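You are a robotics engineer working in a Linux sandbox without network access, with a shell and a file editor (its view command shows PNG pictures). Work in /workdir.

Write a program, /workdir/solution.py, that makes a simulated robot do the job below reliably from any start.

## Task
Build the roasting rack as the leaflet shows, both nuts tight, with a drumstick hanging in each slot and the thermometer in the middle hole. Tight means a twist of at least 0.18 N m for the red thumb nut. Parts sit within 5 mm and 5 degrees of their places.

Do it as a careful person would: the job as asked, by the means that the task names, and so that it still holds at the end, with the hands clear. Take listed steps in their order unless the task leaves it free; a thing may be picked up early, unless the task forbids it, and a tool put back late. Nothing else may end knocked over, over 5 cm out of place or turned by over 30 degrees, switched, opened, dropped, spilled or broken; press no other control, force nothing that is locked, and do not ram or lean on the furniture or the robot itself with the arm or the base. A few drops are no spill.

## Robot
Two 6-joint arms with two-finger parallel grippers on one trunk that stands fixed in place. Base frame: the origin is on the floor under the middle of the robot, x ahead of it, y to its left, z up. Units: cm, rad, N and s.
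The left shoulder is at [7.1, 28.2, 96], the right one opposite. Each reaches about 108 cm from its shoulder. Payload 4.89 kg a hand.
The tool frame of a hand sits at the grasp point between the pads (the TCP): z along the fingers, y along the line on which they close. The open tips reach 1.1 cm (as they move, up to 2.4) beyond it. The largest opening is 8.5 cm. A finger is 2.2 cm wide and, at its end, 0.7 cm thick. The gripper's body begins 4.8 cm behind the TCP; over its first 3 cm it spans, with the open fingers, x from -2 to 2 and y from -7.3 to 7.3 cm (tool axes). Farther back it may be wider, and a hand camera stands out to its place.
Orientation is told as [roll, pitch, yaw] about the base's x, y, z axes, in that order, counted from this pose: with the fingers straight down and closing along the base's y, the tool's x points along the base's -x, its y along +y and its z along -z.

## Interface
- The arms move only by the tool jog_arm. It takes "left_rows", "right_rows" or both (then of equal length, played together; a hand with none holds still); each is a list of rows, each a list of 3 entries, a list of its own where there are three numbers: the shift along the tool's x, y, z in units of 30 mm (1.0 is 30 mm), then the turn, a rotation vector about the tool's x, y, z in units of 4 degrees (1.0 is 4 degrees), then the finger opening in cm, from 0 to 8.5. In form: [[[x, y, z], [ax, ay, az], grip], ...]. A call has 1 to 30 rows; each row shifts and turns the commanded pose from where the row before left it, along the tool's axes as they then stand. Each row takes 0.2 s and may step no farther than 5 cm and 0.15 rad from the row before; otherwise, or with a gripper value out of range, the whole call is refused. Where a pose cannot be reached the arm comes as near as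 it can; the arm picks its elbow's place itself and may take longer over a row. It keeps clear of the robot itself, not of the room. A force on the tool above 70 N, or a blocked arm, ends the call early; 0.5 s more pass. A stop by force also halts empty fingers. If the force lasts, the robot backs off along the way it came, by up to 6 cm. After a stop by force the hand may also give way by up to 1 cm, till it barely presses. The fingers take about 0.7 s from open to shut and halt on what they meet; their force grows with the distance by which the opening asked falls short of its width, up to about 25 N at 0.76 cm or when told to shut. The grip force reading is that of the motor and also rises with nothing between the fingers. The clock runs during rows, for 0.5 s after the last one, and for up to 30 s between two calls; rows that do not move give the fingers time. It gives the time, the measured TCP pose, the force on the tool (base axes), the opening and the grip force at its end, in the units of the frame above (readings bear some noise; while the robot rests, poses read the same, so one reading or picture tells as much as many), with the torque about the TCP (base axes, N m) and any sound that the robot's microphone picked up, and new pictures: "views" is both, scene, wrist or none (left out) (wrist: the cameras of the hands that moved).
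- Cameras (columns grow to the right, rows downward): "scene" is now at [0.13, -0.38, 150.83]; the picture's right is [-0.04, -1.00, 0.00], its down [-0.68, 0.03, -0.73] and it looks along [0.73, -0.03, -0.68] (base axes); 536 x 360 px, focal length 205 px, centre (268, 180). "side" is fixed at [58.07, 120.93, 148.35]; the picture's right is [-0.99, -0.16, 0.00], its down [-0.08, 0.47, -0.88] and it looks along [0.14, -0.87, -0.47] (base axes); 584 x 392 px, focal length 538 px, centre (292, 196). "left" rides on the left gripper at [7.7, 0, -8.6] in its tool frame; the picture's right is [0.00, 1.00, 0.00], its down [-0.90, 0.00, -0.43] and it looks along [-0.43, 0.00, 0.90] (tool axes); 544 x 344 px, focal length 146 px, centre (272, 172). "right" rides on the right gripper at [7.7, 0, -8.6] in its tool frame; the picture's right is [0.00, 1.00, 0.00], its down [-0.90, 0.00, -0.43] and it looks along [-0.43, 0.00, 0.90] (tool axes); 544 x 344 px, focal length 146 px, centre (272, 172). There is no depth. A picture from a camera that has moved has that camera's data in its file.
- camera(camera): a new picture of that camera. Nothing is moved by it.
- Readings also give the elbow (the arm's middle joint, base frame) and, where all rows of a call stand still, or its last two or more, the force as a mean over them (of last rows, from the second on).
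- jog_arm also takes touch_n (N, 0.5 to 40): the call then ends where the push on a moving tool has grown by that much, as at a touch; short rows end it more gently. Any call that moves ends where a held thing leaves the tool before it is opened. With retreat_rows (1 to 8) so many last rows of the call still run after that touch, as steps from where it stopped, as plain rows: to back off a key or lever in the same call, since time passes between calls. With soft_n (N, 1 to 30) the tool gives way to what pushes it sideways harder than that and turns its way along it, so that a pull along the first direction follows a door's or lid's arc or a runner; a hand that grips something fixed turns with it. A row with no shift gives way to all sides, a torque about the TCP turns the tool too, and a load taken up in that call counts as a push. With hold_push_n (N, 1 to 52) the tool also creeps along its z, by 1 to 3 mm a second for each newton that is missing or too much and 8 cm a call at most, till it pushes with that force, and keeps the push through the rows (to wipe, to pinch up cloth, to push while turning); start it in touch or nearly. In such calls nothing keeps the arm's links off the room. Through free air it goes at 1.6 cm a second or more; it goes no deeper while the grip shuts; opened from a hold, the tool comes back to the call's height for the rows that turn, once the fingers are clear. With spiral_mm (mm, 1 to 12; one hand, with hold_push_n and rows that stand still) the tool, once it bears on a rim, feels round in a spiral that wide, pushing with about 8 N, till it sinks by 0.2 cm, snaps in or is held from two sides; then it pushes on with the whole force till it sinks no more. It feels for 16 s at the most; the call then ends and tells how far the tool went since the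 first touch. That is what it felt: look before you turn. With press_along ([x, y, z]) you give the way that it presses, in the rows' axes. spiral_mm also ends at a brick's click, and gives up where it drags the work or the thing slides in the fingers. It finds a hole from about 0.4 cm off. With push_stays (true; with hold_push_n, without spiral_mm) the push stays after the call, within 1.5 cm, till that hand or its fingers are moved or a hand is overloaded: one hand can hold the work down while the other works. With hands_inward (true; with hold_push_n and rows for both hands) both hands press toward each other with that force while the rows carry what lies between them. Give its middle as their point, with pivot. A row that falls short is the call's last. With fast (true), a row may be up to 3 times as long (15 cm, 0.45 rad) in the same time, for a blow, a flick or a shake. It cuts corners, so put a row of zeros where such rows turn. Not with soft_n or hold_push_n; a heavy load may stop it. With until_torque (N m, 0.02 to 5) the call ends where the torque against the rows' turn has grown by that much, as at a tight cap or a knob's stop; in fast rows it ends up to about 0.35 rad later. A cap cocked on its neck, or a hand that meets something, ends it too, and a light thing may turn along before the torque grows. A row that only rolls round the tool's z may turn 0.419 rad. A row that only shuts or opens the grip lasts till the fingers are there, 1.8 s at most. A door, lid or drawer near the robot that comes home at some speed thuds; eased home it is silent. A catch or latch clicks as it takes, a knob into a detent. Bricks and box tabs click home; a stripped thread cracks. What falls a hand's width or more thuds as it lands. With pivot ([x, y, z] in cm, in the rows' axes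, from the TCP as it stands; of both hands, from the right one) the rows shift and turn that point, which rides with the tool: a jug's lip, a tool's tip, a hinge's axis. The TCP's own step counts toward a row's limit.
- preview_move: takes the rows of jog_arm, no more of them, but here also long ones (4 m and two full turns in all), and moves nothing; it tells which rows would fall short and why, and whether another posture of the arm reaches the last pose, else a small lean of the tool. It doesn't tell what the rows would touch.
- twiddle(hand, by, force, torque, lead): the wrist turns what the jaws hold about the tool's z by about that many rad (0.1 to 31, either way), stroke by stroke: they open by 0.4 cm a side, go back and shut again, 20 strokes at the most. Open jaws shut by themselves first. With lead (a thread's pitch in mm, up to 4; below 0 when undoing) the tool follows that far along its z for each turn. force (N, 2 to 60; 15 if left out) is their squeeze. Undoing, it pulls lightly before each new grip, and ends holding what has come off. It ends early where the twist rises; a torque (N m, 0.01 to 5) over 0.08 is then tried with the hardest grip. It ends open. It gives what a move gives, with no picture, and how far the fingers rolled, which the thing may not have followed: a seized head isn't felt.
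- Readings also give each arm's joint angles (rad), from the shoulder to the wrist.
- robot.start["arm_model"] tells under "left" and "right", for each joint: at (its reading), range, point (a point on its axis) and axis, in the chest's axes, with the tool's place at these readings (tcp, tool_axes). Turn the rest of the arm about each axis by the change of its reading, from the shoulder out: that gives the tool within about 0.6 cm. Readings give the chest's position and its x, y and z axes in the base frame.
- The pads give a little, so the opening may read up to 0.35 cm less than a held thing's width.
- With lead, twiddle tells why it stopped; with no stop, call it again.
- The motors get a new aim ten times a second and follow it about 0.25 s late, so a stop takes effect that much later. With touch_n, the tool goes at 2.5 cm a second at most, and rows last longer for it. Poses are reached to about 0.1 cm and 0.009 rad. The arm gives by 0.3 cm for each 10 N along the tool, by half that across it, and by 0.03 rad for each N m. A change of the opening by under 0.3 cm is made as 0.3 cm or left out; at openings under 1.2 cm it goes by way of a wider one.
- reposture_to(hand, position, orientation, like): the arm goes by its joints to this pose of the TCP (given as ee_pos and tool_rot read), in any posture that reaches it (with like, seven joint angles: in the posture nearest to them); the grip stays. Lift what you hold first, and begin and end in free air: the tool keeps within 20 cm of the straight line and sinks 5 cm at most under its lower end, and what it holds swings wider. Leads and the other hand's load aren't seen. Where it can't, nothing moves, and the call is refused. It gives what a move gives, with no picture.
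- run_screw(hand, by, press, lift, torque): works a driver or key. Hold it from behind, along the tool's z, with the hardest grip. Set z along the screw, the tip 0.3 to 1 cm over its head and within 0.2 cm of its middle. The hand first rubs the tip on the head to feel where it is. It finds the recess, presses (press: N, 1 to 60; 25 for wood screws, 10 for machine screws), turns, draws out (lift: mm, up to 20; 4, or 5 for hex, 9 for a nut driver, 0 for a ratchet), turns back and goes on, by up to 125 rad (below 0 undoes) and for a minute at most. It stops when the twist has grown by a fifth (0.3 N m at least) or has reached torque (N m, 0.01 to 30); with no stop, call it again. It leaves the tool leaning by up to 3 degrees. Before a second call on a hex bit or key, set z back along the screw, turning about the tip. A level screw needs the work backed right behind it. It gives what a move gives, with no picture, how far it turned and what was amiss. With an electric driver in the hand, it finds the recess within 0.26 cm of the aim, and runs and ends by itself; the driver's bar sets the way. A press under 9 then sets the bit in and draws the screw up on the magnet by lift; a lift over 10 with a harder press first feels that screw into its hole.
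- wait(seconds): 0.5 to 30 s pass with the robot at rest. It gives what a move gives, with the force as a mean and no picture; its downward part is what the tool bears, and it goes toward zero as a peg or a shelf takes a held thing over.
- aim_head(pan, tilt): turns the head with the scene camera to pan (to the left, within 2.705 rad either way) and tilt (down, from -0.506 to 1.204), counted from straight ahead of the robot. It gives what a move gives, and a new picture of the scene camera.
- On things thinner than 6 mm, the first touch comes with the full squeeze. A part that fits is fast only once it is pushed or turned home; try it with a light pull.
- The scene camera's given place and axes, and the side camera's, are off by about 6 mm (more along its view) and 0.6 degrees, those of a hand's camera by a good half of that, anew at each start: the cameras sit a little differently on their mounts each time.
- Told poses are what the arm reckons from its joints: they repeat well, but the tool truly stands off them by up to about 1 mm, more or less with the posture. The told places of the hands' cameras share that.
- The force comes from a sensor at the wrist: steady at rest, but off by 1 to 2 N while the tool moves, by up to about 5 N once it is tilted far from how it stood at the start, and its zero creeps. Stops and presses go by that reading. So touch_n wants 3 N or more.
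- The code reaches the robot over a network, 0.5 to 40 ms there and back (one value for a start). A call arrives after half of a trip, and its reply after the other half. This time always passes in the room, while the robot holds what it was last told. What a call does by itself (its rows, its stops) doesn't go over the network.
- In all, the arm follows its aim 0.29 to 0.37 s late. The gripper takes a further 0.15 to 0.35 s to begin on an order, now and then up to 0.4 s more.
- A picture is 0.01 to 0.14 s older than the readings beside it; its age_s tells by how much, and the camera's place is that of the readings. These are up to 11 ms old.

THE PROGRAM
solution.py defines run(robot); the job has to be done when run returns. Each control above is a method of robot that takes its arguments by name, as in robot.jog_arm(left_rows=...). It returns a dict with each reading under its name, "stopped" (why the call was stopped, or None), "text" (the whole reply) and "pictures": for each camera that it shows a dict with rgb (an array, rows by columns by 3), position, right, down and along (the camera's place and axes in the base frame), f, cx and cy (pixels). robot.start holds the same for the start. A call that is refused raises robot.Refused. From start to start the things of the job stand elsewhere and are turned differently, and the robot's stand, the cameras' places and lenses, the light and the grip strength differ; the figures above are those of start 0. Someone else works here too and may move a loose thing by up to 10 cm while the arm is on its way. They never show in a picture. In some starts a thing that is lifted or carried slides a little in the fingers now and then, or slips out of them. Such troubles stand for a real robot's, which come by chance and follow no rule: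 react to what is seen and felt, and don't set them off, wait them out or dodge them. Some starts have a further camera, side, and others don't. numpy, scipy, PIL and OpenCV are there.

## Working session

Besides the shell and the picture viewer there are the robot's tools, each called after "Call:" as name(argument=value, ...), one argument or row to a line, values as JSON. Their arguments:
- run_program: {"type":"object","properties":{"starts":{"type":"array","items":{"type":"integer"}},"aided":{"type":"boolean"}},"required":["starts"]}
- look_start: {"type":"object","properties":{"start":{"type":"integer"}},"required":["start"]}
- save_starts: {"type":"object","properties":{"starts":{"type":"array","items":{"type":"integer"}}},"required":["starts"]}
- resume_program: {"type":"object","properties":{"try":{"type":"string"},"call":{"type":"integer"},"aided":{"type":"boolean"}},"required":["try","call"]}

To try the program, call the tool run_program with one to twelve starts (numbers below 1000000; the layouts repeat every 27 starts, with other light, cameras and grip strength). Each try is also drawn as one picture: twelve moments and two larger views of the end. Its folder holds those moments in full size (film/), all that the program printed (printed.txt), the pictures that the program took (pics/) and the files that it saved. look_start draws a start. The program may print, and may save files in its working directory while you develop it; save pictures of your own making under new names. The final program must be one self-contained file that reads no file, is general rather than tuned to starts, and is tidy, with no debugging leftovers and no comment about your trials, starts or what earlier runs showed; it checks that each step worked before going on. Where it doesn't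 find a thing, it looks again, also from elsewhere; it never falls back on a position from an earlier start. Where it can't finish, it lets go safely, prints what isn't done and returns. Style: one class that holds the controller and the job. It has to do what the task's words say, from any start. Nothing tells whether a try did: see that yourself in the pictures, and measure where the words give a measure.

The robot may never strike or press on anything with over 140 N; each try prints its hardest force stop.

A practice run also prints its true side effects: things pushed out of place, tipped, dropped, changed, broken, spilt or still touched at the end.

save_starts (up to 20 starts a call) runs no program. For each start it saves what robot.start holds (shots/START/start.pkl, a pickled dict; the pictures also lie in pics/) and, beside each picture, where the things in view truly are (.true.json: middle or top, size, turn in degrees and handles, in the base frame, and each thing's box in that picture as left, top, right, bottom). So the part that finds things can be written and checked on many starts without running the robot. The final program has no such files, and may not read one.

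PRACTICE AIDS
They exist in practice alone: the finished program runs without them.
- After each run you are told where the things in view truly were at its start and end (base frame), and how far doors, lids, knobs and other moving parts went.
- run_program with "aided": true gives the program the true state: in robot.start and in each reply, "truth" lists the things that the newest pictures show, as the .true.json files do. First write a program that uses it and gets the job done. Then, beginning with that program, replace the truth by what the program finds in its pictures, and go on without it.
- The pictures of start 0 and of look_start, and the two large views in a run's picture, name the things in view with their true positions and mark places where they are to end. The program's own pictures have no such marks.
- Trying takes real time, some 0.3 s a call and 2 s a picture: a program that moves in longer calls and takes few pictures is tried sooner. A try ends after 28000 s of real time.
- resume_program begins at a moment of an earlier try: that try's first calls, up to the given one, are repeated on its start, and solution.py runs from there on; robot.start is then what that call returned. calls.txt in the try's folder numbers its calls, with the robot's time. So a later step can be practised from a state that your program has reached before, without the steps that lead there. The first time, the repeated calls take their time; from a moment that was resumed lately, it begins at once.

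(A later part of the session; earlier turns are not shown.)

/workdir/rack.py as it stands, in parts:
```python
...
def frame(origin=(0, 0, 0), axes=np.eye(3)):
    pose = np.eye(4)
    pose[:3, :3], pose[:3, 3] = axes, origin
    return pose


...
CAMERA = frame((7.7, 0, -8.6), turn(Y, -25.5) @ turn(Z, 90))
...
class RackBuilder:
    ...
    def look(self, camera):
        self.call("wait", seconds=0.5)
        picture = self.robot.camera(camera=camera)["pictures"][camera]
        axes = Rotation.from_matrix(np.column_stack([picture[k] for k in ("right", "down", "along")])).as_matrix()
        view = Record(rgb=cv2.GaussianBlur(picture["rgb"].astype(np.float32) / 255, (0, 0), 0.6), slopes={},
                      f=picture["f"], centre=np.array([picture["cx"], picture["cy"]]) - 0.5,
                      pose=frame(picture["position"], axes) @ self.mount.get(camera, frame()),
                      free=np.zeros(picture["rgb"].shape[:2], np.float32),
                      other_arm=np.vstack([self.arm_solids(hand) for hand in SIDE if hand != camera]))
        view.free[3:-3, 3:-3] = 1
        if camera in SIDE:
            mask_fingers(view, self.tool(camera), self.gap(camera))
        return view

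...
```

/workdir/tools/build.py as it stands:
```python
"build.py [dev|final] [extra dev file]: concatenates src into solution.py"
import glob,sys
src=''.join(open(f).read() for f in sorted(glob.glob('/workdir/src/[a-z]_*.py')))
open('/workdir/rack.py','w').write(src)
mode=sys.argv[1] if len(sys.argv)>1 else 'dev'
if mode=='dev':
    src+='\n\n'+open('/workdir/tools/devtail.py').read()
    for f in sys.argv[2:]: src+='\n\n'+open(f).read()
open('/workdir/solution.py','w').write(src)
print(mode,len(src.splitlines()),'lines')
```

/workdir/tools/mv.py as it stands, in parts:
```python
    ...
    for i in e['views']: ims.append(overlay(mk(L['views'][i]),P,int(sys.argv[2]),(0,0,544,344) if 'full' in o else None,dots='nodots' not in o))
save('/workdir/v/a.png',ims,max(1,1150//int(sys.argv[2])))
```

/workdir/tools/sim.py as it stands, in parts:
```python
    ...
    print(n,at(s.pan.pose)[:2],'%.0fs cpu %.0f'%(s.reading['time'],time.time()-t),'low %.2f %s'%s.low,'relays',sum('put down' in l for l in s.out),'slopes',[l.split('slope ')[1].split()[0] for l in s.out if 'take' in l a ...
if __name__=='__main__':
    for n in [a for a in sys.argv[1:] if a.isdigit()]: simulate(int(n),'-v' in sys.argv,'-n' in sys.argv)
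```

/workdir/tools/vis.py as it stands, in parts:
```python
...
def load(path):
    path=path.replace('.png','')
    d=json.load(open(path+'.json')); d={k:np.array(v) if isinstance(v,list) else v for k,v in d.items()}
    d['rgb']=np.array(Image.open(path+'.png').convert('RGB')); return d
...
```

Call:
run_program(
  starts=[200,201,202,203,204,205,206,207],
  aided=false,
)

```text
start 200: the program ran to its end; ended at 1358 s after 645 calls; force stops 0; side effects: none; picture: runs/041_start200/film.png
truly, at the start (base frame, cm): rack post middle [70.5, 34.5, 84.6], turned -90.0 degrees; rack post middle [70.5, 27.5, 84.6], turned -90.0 degrees; slotted rail middle [97.0, -4.0, 77.0], turned -90.0 degrees; spiced drumstick middle [87.0, 36.0, 77.9], turned -90.0 degrees; spiced drumstick middle [87.0, 29.4, 77.9], turned -90.0 degrees; spiced drumstick middle [87.0, 22.8, 77.9], turned -90.0 degrees; spiced drumstick middle [87.0, -30.8, 77.9], turned -90.0 degrees; spiced drumstick middle [87.0, -37.4, 77.9], turned -90.0 degrees; spiced drumstick middle [87.0, -44.0, 77.9], turned -90.0 degrees; oven thermometer middle [70.5, -42.5, 80.1], turned -90.0 degrees; red thumb nut middle [69.3, -1.2, 76.2], turned 55.0 degrees; red thumb nut middle [71.8, -16.1, 76.2], turned 15.0 degrees; ribbed meat tray middle [87.0, -37.4, 76.3], turned -90.0 degrees; white prep board middle [83.0, -4.0, 78.4], turned -90.0 degrees
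truly, at the end (base frame, cm): rack post middle [84.1, 14.5, 84.6], turned -91.0 degrees; rack post middle [84.2, -22.6, 84.6], turned -91.0 degrees; slotted rail middle [83.8, -4.1, 92.5], turned -90.0 degrees; spiced drumstick middle [82.8, 4.6, 87.8], turned -102.0 degrees; spiced drumstick middle [82.8, -1.1, 87.8], turned -83.0 degrees; spiced drumstick middle [82.8, 10.1, 87.8], turned -70.0 degrees; spiced drumstick middle [82.8, -18.2, 87.8], turned -65.0 degrees; spiced drumstick middle [82.9, -6.8, 87.8], turned -82.0 degrees; spiced drumstick middle [83.0, -12.5, 87.8], turned -51.0 degrees; oven thermometer middle [85.4, -4.1, 90.0], turned -91.0 degrees; red thumb nut middle [84.0, 14.5, 93.5], turned 42.0 degrees; red thumb nut middle [84.1, -22.6, 93.5], turned -9.0 degrees
The rack is built.

start 201: the program ran to its end; ended at 1353 s after 656 calls; force stops 0; side effects: none; picture: runs/041_start201/film.png
truly, at the start (base frame, cm): rack post middle [70.5, 44.5, 84.6], turned -90.0 degrees; rack post middle [70.5, 37.5, 84.6], turned -90.0 degrees; slotted rail middle [97.0, 6.0, 77.0], turned -90.0 degrees; spiced drumstick middle [87.0, 46.0, 77.9], turned -90.0 degrees; spiced drumstick middle [87.0, 39.4, 77.9], turned -90.0 degrees; spiced drumstick middle [87.0, 32.8, 77.9], turned -90.0 degrees; spiced drumstick middle [87.0, -20.8, 77.9], turned -90.0 degrees; spiced drumstick middle [87.0, -27.4, 77.9], turned -90.0 degrees; spiced drumstick middle [87.0, -34.0, 77.9], turned -90.0 degrees; oven thermometer middle [70.5, -32.5, 80.1], turned -90.0 degrees; red thumb nut middle [68.5, 10.8, 76.2], turned -9.0 degrees; red thumb nut middle [65.4, -33.1, 76.2], turned 104.0 degrees; ribbed meat tray middle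 [87.0, 39.4, 76.3], turned -90.0 degrees
truly, at the end (base frame, cm): rack post middle [84.1, 24.6, 84.6], turned -92.0 degrees; rack post middle [84.2, -12.6, 84.6], turned -91.0 degrees; slotted rail middle [83.9, 6.1, 92.5], turned -90.0 degrees; spiced drumstick middle [82.9, 14.5, 87.8], turned -106.0 degrees; spiced drumstick middle [82.9, 8.9, 87.8], turned -79.0 degrees; spiced drumstick middle [82.9, 20.2, 87.8], turned -65.0 degrees; spiced drumstick middle [83.0, -8.1, 87.8], turned -69.0 degrees; spiced drumstick middle [83.0, 3.1, 87.8], turned -78.0 degrees; spiced drumstick middle [83.0, -2.4, 87.8], turned -46.0 degrees; oven thermometer middle [85.5, 6.0, 89.9], turned -90.0 degrees; red thumb nut middle [84.1, 24.6, 93.5], turned -23.0 degrees; red thumb nut middle [84.2, -12.6, 93.5], turned 94.0 degrees
The rack is built.

start 202: the program ran to its end; ended at 1770 s after 844 calls; force stops 0; side effects: none; picture: runs/041_start202/film.png
truly, at the start (base frame, cm): rack post middle [70.5, 39.5, 84.6], turned -90.0 degrees; rack post middle [70.5, 32.5, 84.6], turned -90.0 degrees; slotted rail middle [97.0, 1.0, 77.0], turned -90.0 degrees; spiced drumstick middle [87.0, 41.0, 77.9], turned -90.0 degrees; spiced drumstick middle [87.0, 34.4, 77.9], turned -90.0 degrees; spiced drumstick middle [87.0, 27.8, 77.9], turned -90.0 degrees; spiced drumstick middle [87.0, -25.8, 77.9], turned -90.0 degrees; spiced drumstick middle [87.0, -32.4, 77.9], turned -90.0 degrees; spiced drumstick middle [87.0, -39.0, 77.9], turned -90.0 degrees; oven thermometer middle [70.5, -37.5, 80.1], turned -90.0 degrees; red thumb nut middle [68.1, -3.4, 76.2], turned 159.0 degrees; red thumb nut middle [73.2, -16.7, 76.2], turned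 161.0 degrees; ribbed meat tray middle [87.0, 34.4, 76.3], turned -90.0 degrees; ribbed meat tray middle [87.0, -32.4, 76.3], turned -90.0 degrees
truly, at the end (base frame, cm): rack post middle [84.1, 19.6, 84.6], turned -92.0 degrees; rack post middle [84.2, -17.6, 84.6], turned -90.0 degrees; slotted rail middle [84.0, 1.2, 92.5], turned -89.0 degrees; spiced drumstick middle [82.7, 9.6, 87.8], turned -104.0 degrees; spiced drumstick middle [82.9, 4.0, 87.8], turned -93.0 degrees; spiced drumstick middle [82.7, 15.3, 87.8], turned -85.0 degrees; spiced drumstick middle [83.2, -13.0, 87.8], turned -81.0 degrees; spiced drumstick middle [83.1, -1.7, 87.8], turned -82.0 degrees; spiced drumstick middle [83.1, -7.2, 87.8], turned -46.0 degrees; oven thermometer middle [85.8, 1.2, 89.9], turned -89.0 degrees; red thumb nut middle [84.0, 19.6, 93.5], turned 50.0 degrees; red thumb nut middle [84.2, -17.6, 93.5], turned 141.0 degrees
Trouble with the drumstick in slot 4: the drumstick 5 slipped out of the fingers.
Trouble with the drumstick in slot 4: the drumstick 5 slipped out of the fingers.
The rack is built.

start 203: the program ran to its end; ended at 1426 s after 701 calls; force stops 0; side effects: none; picture: runs/041_start203/film.png
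truly, at the start (base frame, cm): rack post middle [75.5, 44.5, 84.6], turned -90.0 degrees; rack post middle [75.5, 37.5, 84.6], turned -90.0 degrees; slotted rail middle [102.0, 6.0, 77.0], turned -90.0 degrees; spiced drumstick middle [92.0, 46.0, 77.9], turned -90.0 degrees; spiced drumstick middle [92.0, 39.4, 77.9], turned -90.0 degrees; spiced drumstick middle [92.0, 32.8, 77.9], turned -90.0 degrees; spiced drumstick middle [92.0, -20.8, 77.9], turned -90.0 degrees; spiced drumstick middle [92.0, -27.4, 77.9], turned -90.0 degrees; spiced drumstick middle [92.0, -34.0, 77.9], turned -90.0 degrees; oven thermometer middle [75.5, -32.5, 80.1], turned -90.0 degrees; red thumb nut middle [71.0, -25.5, 76.2], turned -29.0 degrees; red thumb nut middle [70.4, 7.6, 76.2], turned -149.0 degrees; ribbed meat tray middle [92.0, 39.4, 76.3], turned -90.0 degrees
truly, at the end (base frame, cm): rack post middle [89.2, 24.5, 84.6], turned -92.0 degrees; rack post middle [88.8, -12.7, 84.6], turned -90.0 degrees; slotted rail middle [88.6, 5.8, 92.5], turned -91.0 degrees; spiced drumstick middle [87.7, 14.2, 87.8], turned -96.0 degrees; spiced drumstick middle [87.7, 8.6, 87.8], turned -83.0 degrees; spiced drumstick middle [87.5, 20.0, 87.8], turned -66.0 degrees; spiced drumstick middle [87.4, -8.3, 87.8], turned -77.0 degrees; spiced drumstick middle [87.5, -2.6, 87.8], turned -60.0 degrees; spiced drumstick middle [87.5, 2.9, 87.8], turned -70.0 degrees; oven thermometer middle [90.3, 5.8, 89.9], turned -92.0 degrees; red thumb nut middle [88.7, -12.7, 93.5], turned -46.0 degrees; red thumb nut middle [89.1, 24.5, 93.5], turned 60.0 degrees
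Trouble with the drumstick in slot 3: the drumstick 4 slipped out of the fingers.
The rack is built.

start 204: the program ran to its end; ended at 1426 s after 676 calls; force stops 0; side effects: none; picture: runs/041_start204/film.png
truly, at the start (base frame, cm): rack post middle [70.5, 44.5, 84.6], turned -90.0 degrees; rack post middle [70.5, 37.5, 84.6], turned -90.0 degrees; slotted rail middle [97.0, 6.0, 77.0], turned -90.0 degrees; spiced drumstick middle [87.0, 46.0, 77.9], turned -90.0 degrees; spiced drumstick middle [87.0, 39.4, 77.9], turned -90.0 degrees; spiced drumstick middle [87.0, 32.8, 77.9], turned -90.0 degrees; spiced drumstick middle [87.0, -20.8, 77.9], turned -90.0 degrees; spiced drumstick middle [87.0, -27.4, 77.9], turned -90.0 degrees; spiced drumstick middle [87.0, -34.0, 77.9], turned -90.0 degrees; oven thermometer middle [70.5, -32.5, 80.1], turned -90.0 degrees; red thumb nut middle [70.3, -2.2, 76.2], turned 144.0 degrees; red thumb nut middle [70.5, -9.1, 76.2], turned 31.0 degrees; ribbed meat tray middle [87.0, -27.4, 76.3], turned -90.0 degrees
truly, at the end (base frame, cm): rack post middle [84.2, 24.6, 84.6], turned -92.0 degrees; rack post middle [84.2, -12.6, 84.6], turned -90.0 degrees; slotted rail middle [83.9, 6.0, 92.5], turned -90.0 degrees; spiced drumstick middle [82.9, 14.7, 87.8], turned -102.0 degrees; spiced drumstick middle [82.9, 8.9, 87.8], turned -81.0 degrees; spiced drumstick middle [82.9, 20.2, 87.8], turned -69.0 degrees; spiced drumstick middle [82.8, -8.1, 87.8], turned -59.0 degrees; spiced drumstick middle [82.9, 3.0, 87.8], turned -77.0 degrees; spiced drumstick middle [82.9, -2.4, 87.8], turned -55.0 degrees; oven thermometer middle [85.5, 5.9, 89.9], turned -90.0 degrees; red thumb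 nut middle [84.2, 24.6, 93.5], turned -8.0 degrees; red thumb nut middle [84.1, -12.6, 93.5], turned 13.0 degrees
The rack is built.

start 205: the program ran to its end; ended at 1361 s after 655 calls; force stops 0; side effects: none; picture: runs/041_start205/film.png
truly, at the start (base frame, cm): rack post middle [75.5, 34.5, 84.6], turned -90.0 degrees; rack post middle [75.5, 27.5, 84.6], turned -90.0 degrees; slotted rail middle [102.1, -4.0, 77.0], turned -90.0 degrees; spiced drumstick middle [92.0, 36.0, 77.9], turned -90.0 degrees; spiced drumstick middle [92.0, 29.4, 77.9], turned -90.0 degrees; spiced drumstick middle [92.0, 22.8, 77.9], turned -90.0 degrees; spiced drumstick middle [92.0, -30.8, 77.9], turned -90.0 degrees; spiced drumstick middle [92.0, -37.4, 77.9], turned -90.0 degrees; spiced drumstick middle [92.0, -44.0, 77.9], turned -90.0 degrees; oven thermometer middle [75.5, -42.5, 80.1], turned -90.0 degrees; red thumb nut middle [77.3, -31.2, 76.2], turned 16.0 degrees; red thumb nut middle [70.7, -25.7, 76.2], turned -156.0 degrees; ribbed meat tray middle [92.0, -37.4, 76.3], turned -90.0 degrees; white prep board middle [88.0, -4.0, 78.4], turned -90.0 degrees; drip pan middle [89.5, -4.0, 77.2], turned -90.0 degrees
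truly, at the end (base frame, cm): rack post middle [89.2, 14.7, 84.6], turned -90.0 degrees; rack post middle [89.3, -22.6, 84.6], turned -91.0 degrees; slotted rail middle [89.1, -3.9, 92.5], turned -89.0 degrees; spiced drumstick middle [88.1, 4.6, 87.8], turned -105.0 degrees; spiced drumstick middle [88.1, -1.0, 87.8], turned -71.0 degrees; spiced drumstick middle [87.9, 10.2, 87.8], turned -81.0 degrees; spiced drumstick middle [88.1, -18.1, 87.8], turned -69.0 degrees; spiced drumstick middle [88.1, -6.9, 87.8], turned -81.0 degrees; spiced drumstick middle [88.0, -12.4, 87.8], turned -32.0 degrees; oven thermometer middle [90.9, -3.9, 89.9], turned -92.0 degrees; red thumb nut middle [89.3, -22.6, 93.5], turned 0.0 degrees; red thumb nut middle [89.1, 14.7, 93.5], turned -168.0 degrees
The rack is built.

start 206: the program ran to its end; ended at 1900 s after 929 calls; force stops 0; side effects: none; picture: runs/041_start206/film.png
truly, at the start (base frame, cm): rack post middle [70.5, 44.5, 84.6], turned -90.0 degrees; rack post middle [70.5, 37.5, 84.6], turned -90.0 degrees; slotted rail middle [97.0, 6.0, 77.0], turned -90.0 degrees; spiced drumstick middle [87.0, 46.0, 77.9], turned -90.0 degrees; spiced drumstick middle [87.0, 39.4, 77.9], turned -90.0 degrees; spiced drumstick middle [87.0, 32.8, 77.9], turned -90.0 degrees; spiced drumstick middle [87.0, -20.8, 77.9], turned -90.0 degrees; spiced drumstick middle [87.0, -27.4, 77.9], turned -90.0 degrees; spiced drumstick middle [87.0, -34.0, 77.9], turned -90.0 degrees; oven thermometer middle [70.5, -32.5, 80.1], turned -90.0 degrees; red thumb nut middle [74.2, -22.6, 76.2], turned -120.0 degrees; red thumb nut middle [68.5, -5.7, 76.2], turned -2.0 degrees
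truly, at the end (base frame, cm): rack post middle [87.2, 24.6, 84.6], turned -96.0 degrees; rack post middle [84.5, -12.5, 84.6], turned -96.0 degrees; slotted rail middle [85.5, 5.9, 92.5], turned -94.0 degrees; spiced drumstick middle [85.2, 14.5, 87.8], turned -107.0 degrees; spiced drumstick middle [84.7, 8.8, 87.8], turned -90.0 degrees; spiced drumstick middle [73.3, 20.3, 77.3], turned -11.0 degrees; spiced drumstick middle [83.4, -8.1, 87.8], turned -66.0 degrees; spiced drumstick middle [84.3, 3.1, 87.8], turned -83.0 degrees; spiced drumstick middle [83.8, -2.4, 87.8], turned -56.0 degrees; oven thermometer middle [70.5, -32.5, 80.1], turned -90.0 degrees; red thumb nut middle [84.5, -12.5, 93.5], turned -146.0 degrees; red thumb nut middle [87.1, 24.6, 93.5], turned -28.0 degrees
Trouble with the rail: the rail slipped out of the fingers.
Trouble with the drumstick in slot 6: the drumstick 5 did not go into its slot.
Trouble with the drumstick in slot 6: the drumstick 5 did not go into its slot.
Trouble with the drumstick in slot 6: the drumstick 5 or its place does not show.
Trouble with the drumstick in slot 6: the drumstick 5 or its place does not show.
Trouble with the drumstick in slot 6: the drumstick 5 or its place does not show.
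Trouble with the drumstick in slot 6: the drumstick 5 cannot be brought to its place as it is held.
Trouble with the drumstick in slot 6: the drumstick 5 cannot be brought to its place as it is held.
Stopped, as the drumstick in slot 6 failed again and again. Not done: the drumstick in slot 6, the thermometer.

start 207: the program ran to its end; ended at 1365 s after 636 calls; force stops 0; side effects: none; picture: runs/041_start207/film.png
truly, at the start (base frame, cm): rack post middle [70.5, 39.5, 84.6], turned -90.0 degrees; rack post middle [70.5, 32.5, 84.6], turned -90.0 degrees; slotted rail middle [97.0, 1.0, 77.0], turned -90.0 degrees; spiced drumstick middle [87.0, 41.0, 77.9], turned -90.0 degrees; spiced drumstick middle [87.0, 34.4, 77.9], turned -90.0 degrees; spiced drumstick middle [87.0, 27.8, 77.9], turned -90.0 degrees; spiced drumstick middle [87.0, -25.8, 77.9], turned -90.0 degrees; spiced drumstick middle [87.0, -32.4, 77.9], turned -90.0 degrees; spiced drumstick middle [87.0, -39.0, 77.9], turned -90.0 degrees; oven thermometer middle [70.5, -37.5, 80.1], turned -90.0 degrees; red thumb nut middle [70.9, -30.4, 76.2], turned 34.0 degrees; red thumb nut middle [63.5, -35.8, 75.2], turned -103.0 degrees; ribbed meat tray middle [87.0, -32.4, 76.3], turned -90.0 degrees; white prep board middle [83.0, 1.0, 78.4], turned -90.0 degrees; drip pan middle [84.5, 1.0, 77.2], turned -90.0 degrees
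truly, at the end (base frame, cm): rack post middle [84.1, 19.6, 84.6], turned -92.0 degrees; rack post middle [84.2, -17.6, 84.6], turned -91.0 degrees; slotted rail middle [84.1, 1.1, 92.5], turned -90.0 degrees; spiced drumstick middle [83.0, 9.6, 87.8], turned -110.0 degrees; spiced drumstick middle [83.1, 3.9, 87.8], turned -68.0 degrees; spiced drumstick middle [83.1, 15.2, 87.8], turned -61.0 degrees; spiced drumstick middle [83.2, -13.0, 87.8], turned -68.0 degrees; spiced drumstick middle [83.2, -1.9, 87.8], turned -78.0 degrees; spiced drumstick middle [83.2, -7.4, 87.8], turned -40.0 degrees; oven thermometer middle [85.7, 1.1, 89.9], turned -90.0 degrees; red thumb nut middle [84.2, -17.6, 93.5], turned 5.0 degrees; red thumb nut middle [84.1, 19.6, 93.5], turned 94.0 degrees
The rack is built.
```

View /workdir/runs/041_start206/film.png

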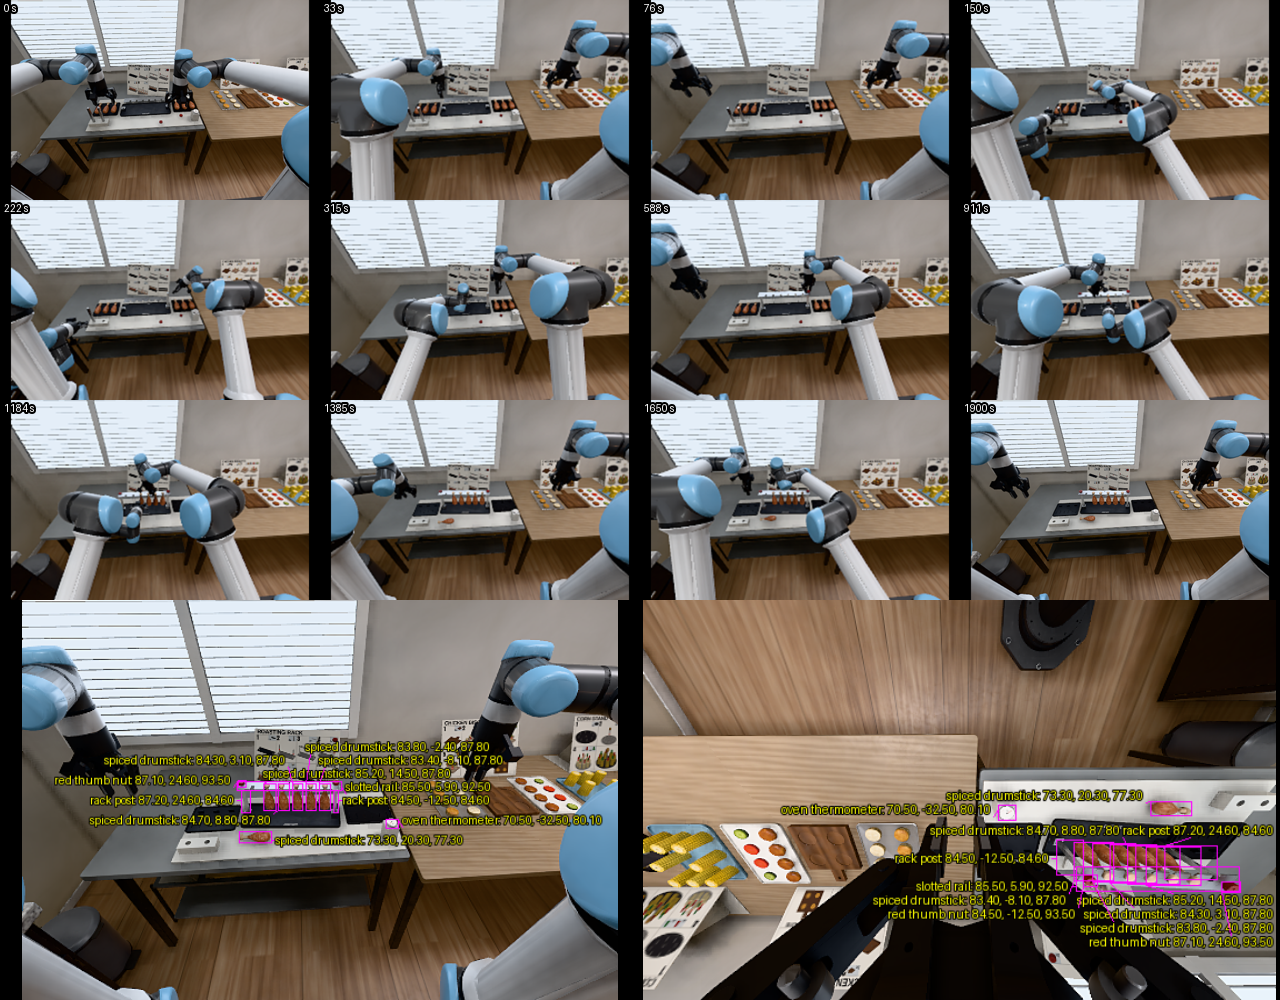

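```bash
cd /workdir; ls runs/041_start206 runs/041_start206/film; ls runs/041_start206/pics | wc -l; ls runs/041_start206/pics | tail -130 | grep png | tr '\n' ' '; awk 'NR>=560' runs/041_start206/calls.txt | awk '{printf "%s:%s:%s ", $1,$2,substr($4,1,3)}' | fold -w 220; cat tools/resume.py
```

```text
runs/041_start206:
calls.txt
film
film.png
pics
printed.txt
solution.py

runs/041_start206/film:
00_0s.png
01_33s.png
02_76s.png
03_150s.png
04_222s.png
05_315s.png
06_588s.png
07_911s.png
08_1184s.png
09_1385s.png
10_1650s.png
11_1900s.png
438
713_right.png 716_left.png 718_right.png 723_left.png 725_right.png 737_left.png 740_left.png 743_left.png 746_left.png 749_left.png 752_left.png 755_left.png 759_right.png 762_right.png 765_right.png 768_right.png 771_right.png 774_right.png 777_right.png 781_left.png 785_left.png 788_left.png 791_left.png 794_left.png 797_left.png 800_left.png 804_left.png 807_left.png 810_left.png 814_left.png 817_left.png 842_left.png 844_right.png 849_left.png 851_right.png 859_left.png 862_left.png 865_left.png 869_left.png 873_left.png 876_left.png 879_left.png 883_right.png 886_right.png 889_right.png 892_right.png 895_right.png 898_right.png 901_right.png 905_left.png 908_left.png 911_left.png 914_left.png 917_left.png 921_left.png 924_left.png 928_left.png 931_left.png 935_left.png 938_left.png 942_left.png 969_left.png 971_right.png 975_left.png 977_right.png 560:1203.6:cam 561:1204.6:wai 562:1204.7:cam 563:1210.8:jog 564:1212.5:jog 565:1213.5:wai 566:1213.5:cam 567:1214.4:jog 568:1215.4:wai 569:1215.4:cam 570:1216.3:jog 571:1218.3:jog 572:1219.7:jog 573:1220.8:wai 574:1222.2
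:jog 575:1223.2:wai 576:1224.6:jog 577:1225.6:wai 578:1227.5:jog 579:1232.9:jog 580:1235.3:jog 581:1238.8:jog 582:1239.9:wai 583:1239.9:cam 584:1240.9:wai 585:1241.0:cam 586:1242.8:jog 587:1243.8:wai 588:1243.8:cam 589:1
244.9:wai 590:1244.9:cam 591:1246.5:jog 592:1250.0:jog 593:1251.0:wai 594:1251.0:cam 595:1252.0:wai 596:1252.0:cam 597:1255.7:jog 598:1256.7:jog 599:1257.7:wai 600:1259.3:jog 601:1260.8:jog 602:1261.8:wai 603:1266.5:jog 
604:1267.8:jog 605:1271.4:jog 606:1273.2:jog 607:1278.3:jog 608:1279.4:wai 609:1279.4:cam 610:1280.4:wai 611:1280.5:cam 612:1285.5:jog 613:1287.2:jog 614:1288.2:wai 615:1288.2:cam 616:1289.1:jog 617:1290.1:wai 618:1290.2
:cam 619:1291.0:jog 620:1292.8:jog 621:1294.1:jog 622:1295.1:wai 623:1296.5:jog 624:1297.5:wai 625:1299.0:jog 626:1300.0:wai 627:1301.8:jog 628:1307.6:jog 629:1312.6:jog 630:1314.2:jog 631:1316.7:jog 632:1317.7:wai 633:1
317.7:cam 634:1318.7:wai 635:1318.8:cam 636:1320.8:jog 637:1321.8:wai 638:1321.8:cam 639:1322.9:wai 640:1322.9:cam 641:1324.6:jog 642:1327.8:jog 643:1328.8:wai 644:1328.9:cam 645:1329.9:wai 646:1329.9:cam 647:1332.4:jog 
648:1333.5:jog 649:1335.2:jog 650:1336.3:wai 651:1336.3:cam 652:1337.3:wai 653:1337.3:cam 654:1340.9:jog 655:1341.9:wai 656:1341.9:cam 657:1343.0:wai 658:1343.0:cam 659:1344.7:jog 660:1345.8:wai 661:1345.8:cam 662:1346.8
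:wai 663:1346.8:cam 664:1350.0:jog 665:1351.0:wai 666:1351.0:cam 667:1352.1:wai 668:1352.1:cam 669:1353.9:jog 670:1354.7:jog 671:1358.0:jog 672:1359.0:wai 673:1359.1:cam 674:1360.1:wai 675:1360.1:cam 676:1362.6:jog 677:1
367.2:jog 678:1368.8:jog 679:1374.0:jog 680:1377.4:jog 681:1378.6:jog 682:1379.6:wai 683:1381.4:jog 684:1384.9:jog 685:1386.0:wai 686:1386.0:cam 687:1387.7:jog 688:1388.7:wai 689:1388.7:cam 690:1390.5:jog 691:1391.6:wai 
692:1391.6:cam 693:1395.1:jog 694:1396.1:wai 695:1396.1:cam 696:1399.6:jog 697:1400.6:wai 698:1400.7:cam 699:1404.2:jog 700:1405.2:wai 701:1405.2:cam 702:1408.0:jog 703:1409.0:wai 704:1409.1:cam 705:1414.4:jog 706:1416.6
:jog 707:1417.7:wai 708:1417.7:cam 709:1419.4:jog 710:1420.4:wai 711:1420.4:cam 712:1422.1:jog 713:1423.1:wai 714:1423.2:cam 715:1426.7:jog 716:1427.7:wai 717:1427.7:cam 718:1431.2:jog 719:1432.2:wai 720:1432.2:cam 721:1
435.7:jog 722:1436.7:wai 723:1436.8:cam 724:1439.5:jog 725:1440.5:wai 726:1440.5:cam 727:1445.6:jog 728:1455.2:jog 729:1456.2:wai 730:1456.3:cam 731:1458.0:jog 732:1459.0:wai 733:1459.0:cam 734:1460.7:jog 735:1461.7:wai 
736:1461.7:cam 737:1465.2:jog 738:1466.2:wai 739:1466.3:cam 740:1469.7:jog 741:1470.8:wai 742:1470.8:cam 743:1474.3:jog 744:1475.3:wai 745:1475.3:cam 746:1478.0:jog 747:1479.0:wai 748:1479.1:cam 749:1484.2:jog 750:1517.0
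:jog 751:1518.0:wai 752:1518.0:cam 753:1521.1:jog 754:1522.1:wai 755:1522.2:cam 756:1527.4:jog 757:1528.5:wai 758:1528.5:cam 759:1563.8:jog 760:1564.8:wai 761:1564.9:cam 762:1565.8:jog 763:1566.8:wai 764:1566.8:cam 765:1
567.7:jog 766:1569.7:jog 767:1570.9:jog 768:1572.0:wai 769:1573.4:jog 770:1574.4:wai 771:1575.8:jog 772:1576.9:wai 773:1577.9:jog 774:1578.9:wai 775:1580.3:jog 776:1581.3:wai 777:1582.8:jog 778:1583.8:wai 779:1585.0:jog 
780:1586.0:wai 781:1587.3:jog 782:1588.3:wai 783:1589.7:jog 784:1590.7:wai 785:1592.6:jog 786:1598.1:jog 787:1603.0:jog 788:1604.1:wai 789:1604.1:cam 790:1605.1:wai 791:1605.2:cam 792:1610.5:jog 793:1613.2:jog 794:1619.1
:jog 795:1620.1:wai 796:1620.1:cam 797:1621.2:wai 798:1621.2:cam 799:1626.1:jog 800:1630.4:jog 801:1631.6:jog 802:1632.6:wai 803:1634.2:jog 804:1638.1:jog 805:1639.2:wai 806:1639.2:cam 807:1640.8:jog 808:1641.9:wai 809:1
641.9:cam 810:1644.4:jog 811:1645.5:wai 812:1645.5:cam 813:1649.8:jog 814:1650.8:wai 815:1650.9:cam 816:1656.4:jog 817:1659.9:jog 818:1660.9:wai 819:1661.0:cam 820:1664.4:jog 821:1665.5:wai 822:1665.5:cam 823:1668.2:jog 
824:1669.2:wai 825:1669.2:cam 826:1674.3:jog 827:1677.5:jog 828:1678.5:wai 829:1678.5:cam 830:1681.0:jog 831:1682.1:wai 832:1682.1:cam 833:1683.9:jog 834:1685.0:wai 835:1685.0:cam 836:1689.3:jog 837:1690.3:wai 838:1690.4
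:cam 839:1693.9:jog 840:1694.9:wai 841:1694.9:cam 842:1698.4:jog 843:1699.4:wai 844:1699.5:cam 845:1702.2:jog 846:1703.2:wai 847:1703.2:cam 848:1708.3:jog 849:1717.9:jog 850:1718.9:wai 851:1719.0:cam 852:1720.7:jog 853:1
721.7:wai 854:1721.7:cam 855:1724.2:jog 856:1725.3:wai 857:1725.3:cam 858:1729.6:jog 859:1730.6:wai 860:1730.7:cam 861:1734.2:jog 862:1735.2:wai 863:1735.2:cam 864:1738.7:jog 865:1739.7:wai 866:1739.7:cam 867:1742.4:jog 
868:1743.4:wai 869:1743.5:cam 870:1748.6:jog 871:1781.6:jog 872:1782.6:wai 873:1782.7:cam 874:1786.5:jog 875:1787.6:wai 876:1787.6:cam 877:1791.0:jog 878:1792.4:jog 879:1793.5:wai 880:1793.5:cam 881:1827.3:jog 882:1828.3
:wai 883:1828.4:cam 884:1829.3:jog 885:1830.3:wai 886:1830.3:cam 887:1831.2:jog 888:1833.0:jog 889:1834.2:jog 890:1835.2:wai 891:1836.3:jog 892:1837.3:wai 893:1838.7:jog 894:1839.7:wai 895:1841.0:jog 896:1842.0:wai 897:1
843.0:jog 898:1844.0:wai 899:1845.5:jog 900:1846.5:wai 901:1847.5:wai 902:1848.5:jog 903:1849.5:wai 904:1850.8:jog 905:1851.8:wai 906:1853.2:jog 907:1854.2:wai 908:1856.1:jog 909:1861.8:jog 910:1863.4:jog 911:1868.4:jog 
912:1869.4:wai 913:1869.5:cam 914:1870.5:wai 915:1870.5:cam 916:1873.3:jog 917:1874.1:jog 918:1875.1:wai 919:1875.1:cam 920:1876.2:wai 921:1876.2:cam 922:1883.2:jog 923:1884.6:jog 924:1887.3:jog 925:1889.0:jog 926:1890.0
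:wai 927:1891.6:jog 928:1896.4:jog 929:1900.1:jog "resume.py RUN 'seat name' [last seat name]: builds a dev solution that goes on from that seat; prints the call number"
import pickle,sys,subprocess
S=pickle.load(open('/workdir/runs/%s/log.pkl'%sys.argv[1],'rb'))['snaps']; name=[k for k in S if sys.argv[2] in k][0]; s=S[name]
open('/tmp/res.py','w').write('''
def dev_main(job):
    s=%r
    job.mount={h:np.array(m) for h,m in s['mount'].items()}; job.opening=s['opening']
    for t in s['things']:
        x=thing(t['name'],t['kind'],np.array(t['pose'])); x.seated=t['seated']; job.things.append(x)
    job.pan,job.board=job.parts('pan')[0],job.parts('board')[0]
    seats=job.seats
    def rest():
        on=False
        for seat in seats():
            on=on or seat.name==%r
            if on: yield seat
            if on and %r in seat.name: return
    job.seats=rest; job.take_stock=lambda:None; job.build()
'''%(s,name,(sys.argv[3:] or ['none'])[0]))
subprocess.run(['python','/workdir/tools/build.py','dev','/tmp/res.py']); print(name,'call',s['call'])
```

```bash
cd /workdir; cat > tools/calls.py <<'EOF'
"calls.py RUN from to [cols] [scale]: montage of the pictures of those calls -> v/a.png"
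import sys,glob,json,cv2,numpy as np,os
def pics(run):
    calls=[l.split() for l in open(f'/workdir/runs/{run}/calls.txt')]
    cams=[int(c[0]) for c in calls if c[0].isdigit() and c[3]=='camera']
    P=sorted([p for p in glob.glob(f'/workdir/runs/{run}/pics/*.png') if not os.path.basename(p).startswith('000')],key=lambda p:int(os.path.basename(p).split('_')[0]))
    assert len(P)==len(cams),(len(P),len(cams))
    return dict(zip(cams,P))
if __name__=='__main__':
    run,a,b=sys.argv[1],int(sys.argv[2]),int(sys.argv[3]); cols=int(sys.argv[4]) if len(sys.argv)>4 else 2; sc=float(sys.argv[5]) if len(sys.argv)>5 else 1
    ims=[]
    for c,p in pics(run).items():
        if a<=c<=b:
            im=cv2.resize(cv2.imread(p),None,fx=sc,fy=sc,interpolation=cv2.INTER_CUBIC if sc>1 else cv2.INTER_AREA); j=json.load(open(p[:-4]+'.json'))
            cv2.putText(im,f'{c} {os.path.basename(p)}',(4,16),0,.55,(0,255,255),2); ims.append(im); print(c,p[-14:],np.round(j['position'],2),np.round(j['along'],2) if 'along' in j else list(j))
    while len(ims)%cols: ims.append(0*ims[0])
    cv2.imwrite('/workdir/v/a.png',np.vstack([np.hstack(ims[i:i+cols]) for i in range(0,len(ims),cols)]))
EOF
python tools/calls.py 041_start206 630 660 2 1.2; cat runs/041_start206/pics/713_right.json
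```

```text
633 s/683_left.png [71.96 29.8  82.55] [ 0.5  -0.86  0.1 ]
635 /685_right.png [ 67.66  17.05 101.48] [ 0.76 -0.43 -0.49]
638 s/688_left.png [72.94 30.   82.39] [ 0.51 -0.85  0.09]
640 /690_right.png [ 67.66  17.05 101.48] [ 0.76 -0.43 -0.49]
644 s/694_left.png [76.09 30.03 82.42] [ 0.52 -0.85  0.09]
646 /696_right.png [ 67.66  17.06 101.48] [ 0.76 -0.43 -0.49]
651 s/701_left.png [73.65 30.31 82.48] [ 0.48 -0.87  0.1 ]
653 /703_right.png [ 68.92  21.28 101.49] [ 0.62 -0.61 -0.49]
656 s/706_left.png [66.31 20.41 85.73] [ 0.99 -0.01 -0.17]
658 /708_right.png [ 68.92  21.26 101.49] [ 0.62 -0.61 -0.49]
{"position": [68.92, 21.28, 101.49], "right": [0.7046, 0.7096, -0.0006], "down": [0.3494, -0.3462, 0.8706], "along": [0.6177, -0.6136, -0.4919], "f": 145.7, "cx": 272.0, "cy": 172.0, "age_s": 0.116}
```

View /workdir/v/a.png

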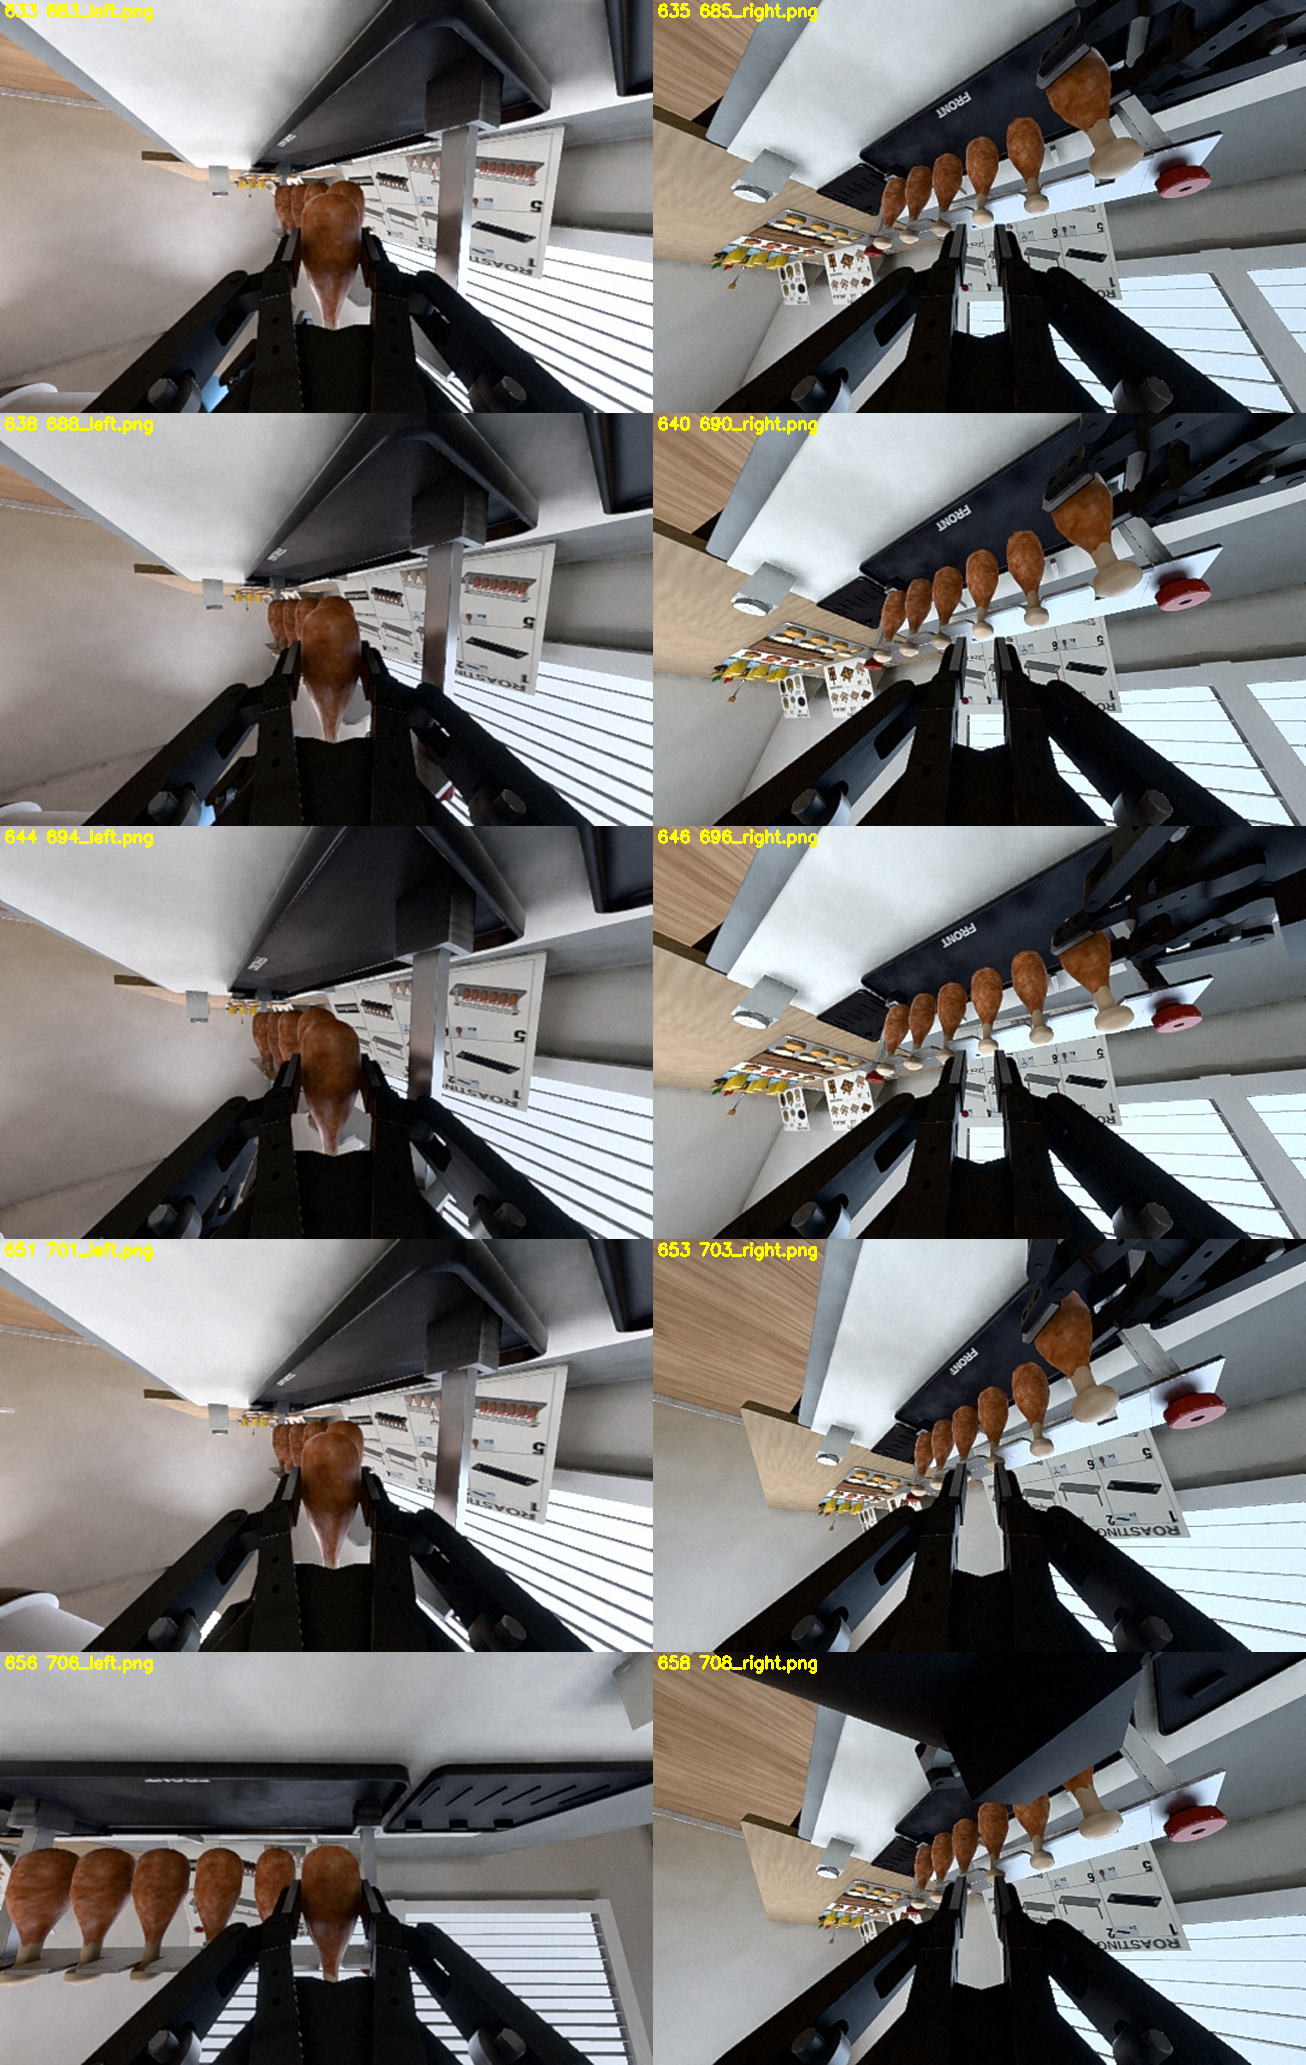

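```bash
cd /workdir; cat > tools/heads.py <<'EOF'
"heads.py RUN..: heading/tilt of the working hand when it looks at slots (from the pictures' json)"
import sys,glob,json,numpy as np,os
sys.path.insert(0,'/workdir'); sys.path.insert(0,'/workdir/tools')
from rack import *
for d in sorted(sum([glob.glob(f'/workdir/runs/{r}*') for r in sys.argv[1:]],[])):
    P=sorted(glob.glob(d+'/pics/*.json'),key=lambda p:int(os.path.basename(p).split('_')[0])); out=[]; last=None
    for p in P:
        if 'true' in p or 'scene' in p or 'side' in p: continue
        j=json.load(open(p)); T=frame(j['position'],np.column_stack([j[k] for k in('right','down','along')]))@inv(CAMERA)
        z=T[:3,2]; tilt=np.degrees(np.arccos(-z[2])); head=np.degrees(np.arctan2(z[1],z[0]))
        if 84.5<T[2,3]<89 and tilt>58 and 74<T[0,3]<90:
            k=(p[-9:-5][0],round(T[1,3]/3),round(head/8))
            if k!=last: out.append('%s y%.0f h%.0f t%.0f'%('R' if 'right' in p else 'L',T[1,3],head,tilt)); last=k
    print(d[-12:],' | '.join(out))
EOF
python tools/heads.py 041 040 038
```

```text
038_start145 
038_start146 
038_start162 
038_start164 
038_start166 
038_start168 
038_start175 
038_start177 
040_start115 R y-7 h0 t70 | R y-13 h19 t76 | R y-13 h30 t76 | R y-18 h13 t76 | R y-18 h31 t74 | L y-1 h0 t70 | L y5 h-12 t70 | L y10 h-0 t70 | L y10 h-6 t73
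040_start145 R y-7 h1 t70 | R y-12 h12 t76 | R y-13 h30 t77 | R y-18 h18 t76 | R y-18 h25 t75 | R y-18 h31 t75 | R y-18 h38 t72 | L y-1 h1 t70 | L y5 h-29 t70 | L y10 h-6 t67
040_start179 R y3 h0 t70 | R y-3 h12 t73 | R y-3 h25 t73 | R y-8 h13 t76 | R y-8 h7 t75 | L y9 h1 t76 | L y15 h-18 t70 | L y20 h0 t61 | L y20 h-5 t63
040_start181 R y3 h-1 t73 | R y-3 h5 t76 | R y-3 h23 t76 | R y-3 h30 t75 | R y-8 h5 t76 | R y-8 h17 t74 | R y-9 h29 t75 | L y9 h-1 t76 | L y14 h-9 t76 | L y20 h10 t70
040_start185 R y-2 h0 t70 | R y-8 h30 t70 | R y-13 h12 t73 | R y-13 h24 t71 | R y-13 h30 t72 | L y4 h-0 t70 | L y10 h-18 t76 | L y15 h-1 t70 | L y15 h-6 t70
040_start186 R y-2 h0 t70 | R y-8 h24 t76 | R y-8 h31 t74 | R y-13 h19 t76 | R y-13 h31 t72 | L y4 h1 t70 | L y10 h-11 t70 | L y15 h-12 t67 | L y15 h0 t66
040_start187 R y-7 h1 t73 | R y-12 h13 t76 | R y-13 h25 t77 | R y-13 h31 t76 | R y-18 h6 t76 | R y-18 h30 t74 | L y-1 h-0 t76 | L y5 h-7 t76 | L y10 h6 t67
040_start188 R y8 h-1 t73 | R y2 h5 t73 | R y2 h23 t73 | R y-3 h5 t76 | R y-3 h17 t77 | R y-3 h23 t74 | R y-3 h29 t73 | L y14 h-2 t76 | L y19 h-7 t76 | L y20 h-7 t77 | L y25 h-1 t70
041_start200 R y-7 h0 t70 | R y-13 h12 t76 | R y-18 h6 t73 | R y-18 h17 t77 | R y-18 h22 t76 | L y-1 h-13 t70 | L y5 h-31 t70 | L y5 h-18 t70 | L y10 h-7 t70
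041_start201 R y3 h-0 t70 | R y-2 h12 t73 | R y-3 h18 t76 | R y-8 h6 t73 | R y-8 h18 t76 | L y9 h0 t76 | L y15 h-12 t70 | L y15 h-17 t69 | L y20 h-0 t70
041_start202 R y-2 h-0 t70 | R y-7 h18 t76 | R y-8 h18 t76 | R y-7 h19 t76 | R y-13 h7 t70 | L y4 h-18 t70 | L y10 h-29 t76 | L y10 h-17 t77 | L y15 h-12 t73 | L y16 h-18 t76 | L y16 h-24 t70
041_start203 R y3 h-1 t73 | R y-3 h11 t76 | R y-3 h17 t76 | R y-3 h23 t75 | R y-3 h29 t75 | R y-8 h5 t76 | L y9 h-2 t76 | L y14 h-9 t76 | L y20 h-3 t73
041_start204 R y3 h0 t70 | R y-2 h12 t73 | R y-3 h12 t74 | R y-8 h12 t76 | R y-8 h17 t76 | R y-9 h30 t73 | L y9 h-1 t76 | L y15 h-18 t70 | L y20 h-6 t67 | L y20 h0 t63 | L y20 h-5 t65
041_start205 R y-7 h1 t73 | R y-13 h19 t76 | R y-13 h24 t77 | R y-13 h30 t76 | R y-18 h11 t76 | R y-18 h23 t78 | R y-18 h29 t75 | L y-1 h-2 t73 | L y5 h-20 t76 | L y10 h-2 t70 | L y11 h-21 t70
041_start206 R y3 h0 t70 | R y-3 h13 t73 | R y-3 h12 t75 | R y-3 h24 t72 | R y-8 h18 t76 | R y-8 h30 t73 | L y9 h-6 t70 | L y14 h-30 t70 | L y15 h-18 t73 | L y21 h-60 t70 | L y21 h-61 t70 | L y20 h-0 t62 | L y21 h-61 t71 | L y22 h-58 t70 | L y22 h-66 t67
041_start207 R y-2 h0 t70 | R y-8 h18 t76 | R y-8 h24 t75 | R y-13 h13 t73 | L y4 h1 t70 | L y10 h-17 t70 | L y10 h-24 t70 | L y15 h-0 t67/workdir/tools/heads.py:10: RuntimeWarning: invalid value encountered in arccos
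  z=T[:3,2]; tilt=np.degrees(np.arccos(-z[2])); head=np.degrees(np.arctan2(z[1],z[0]))
```

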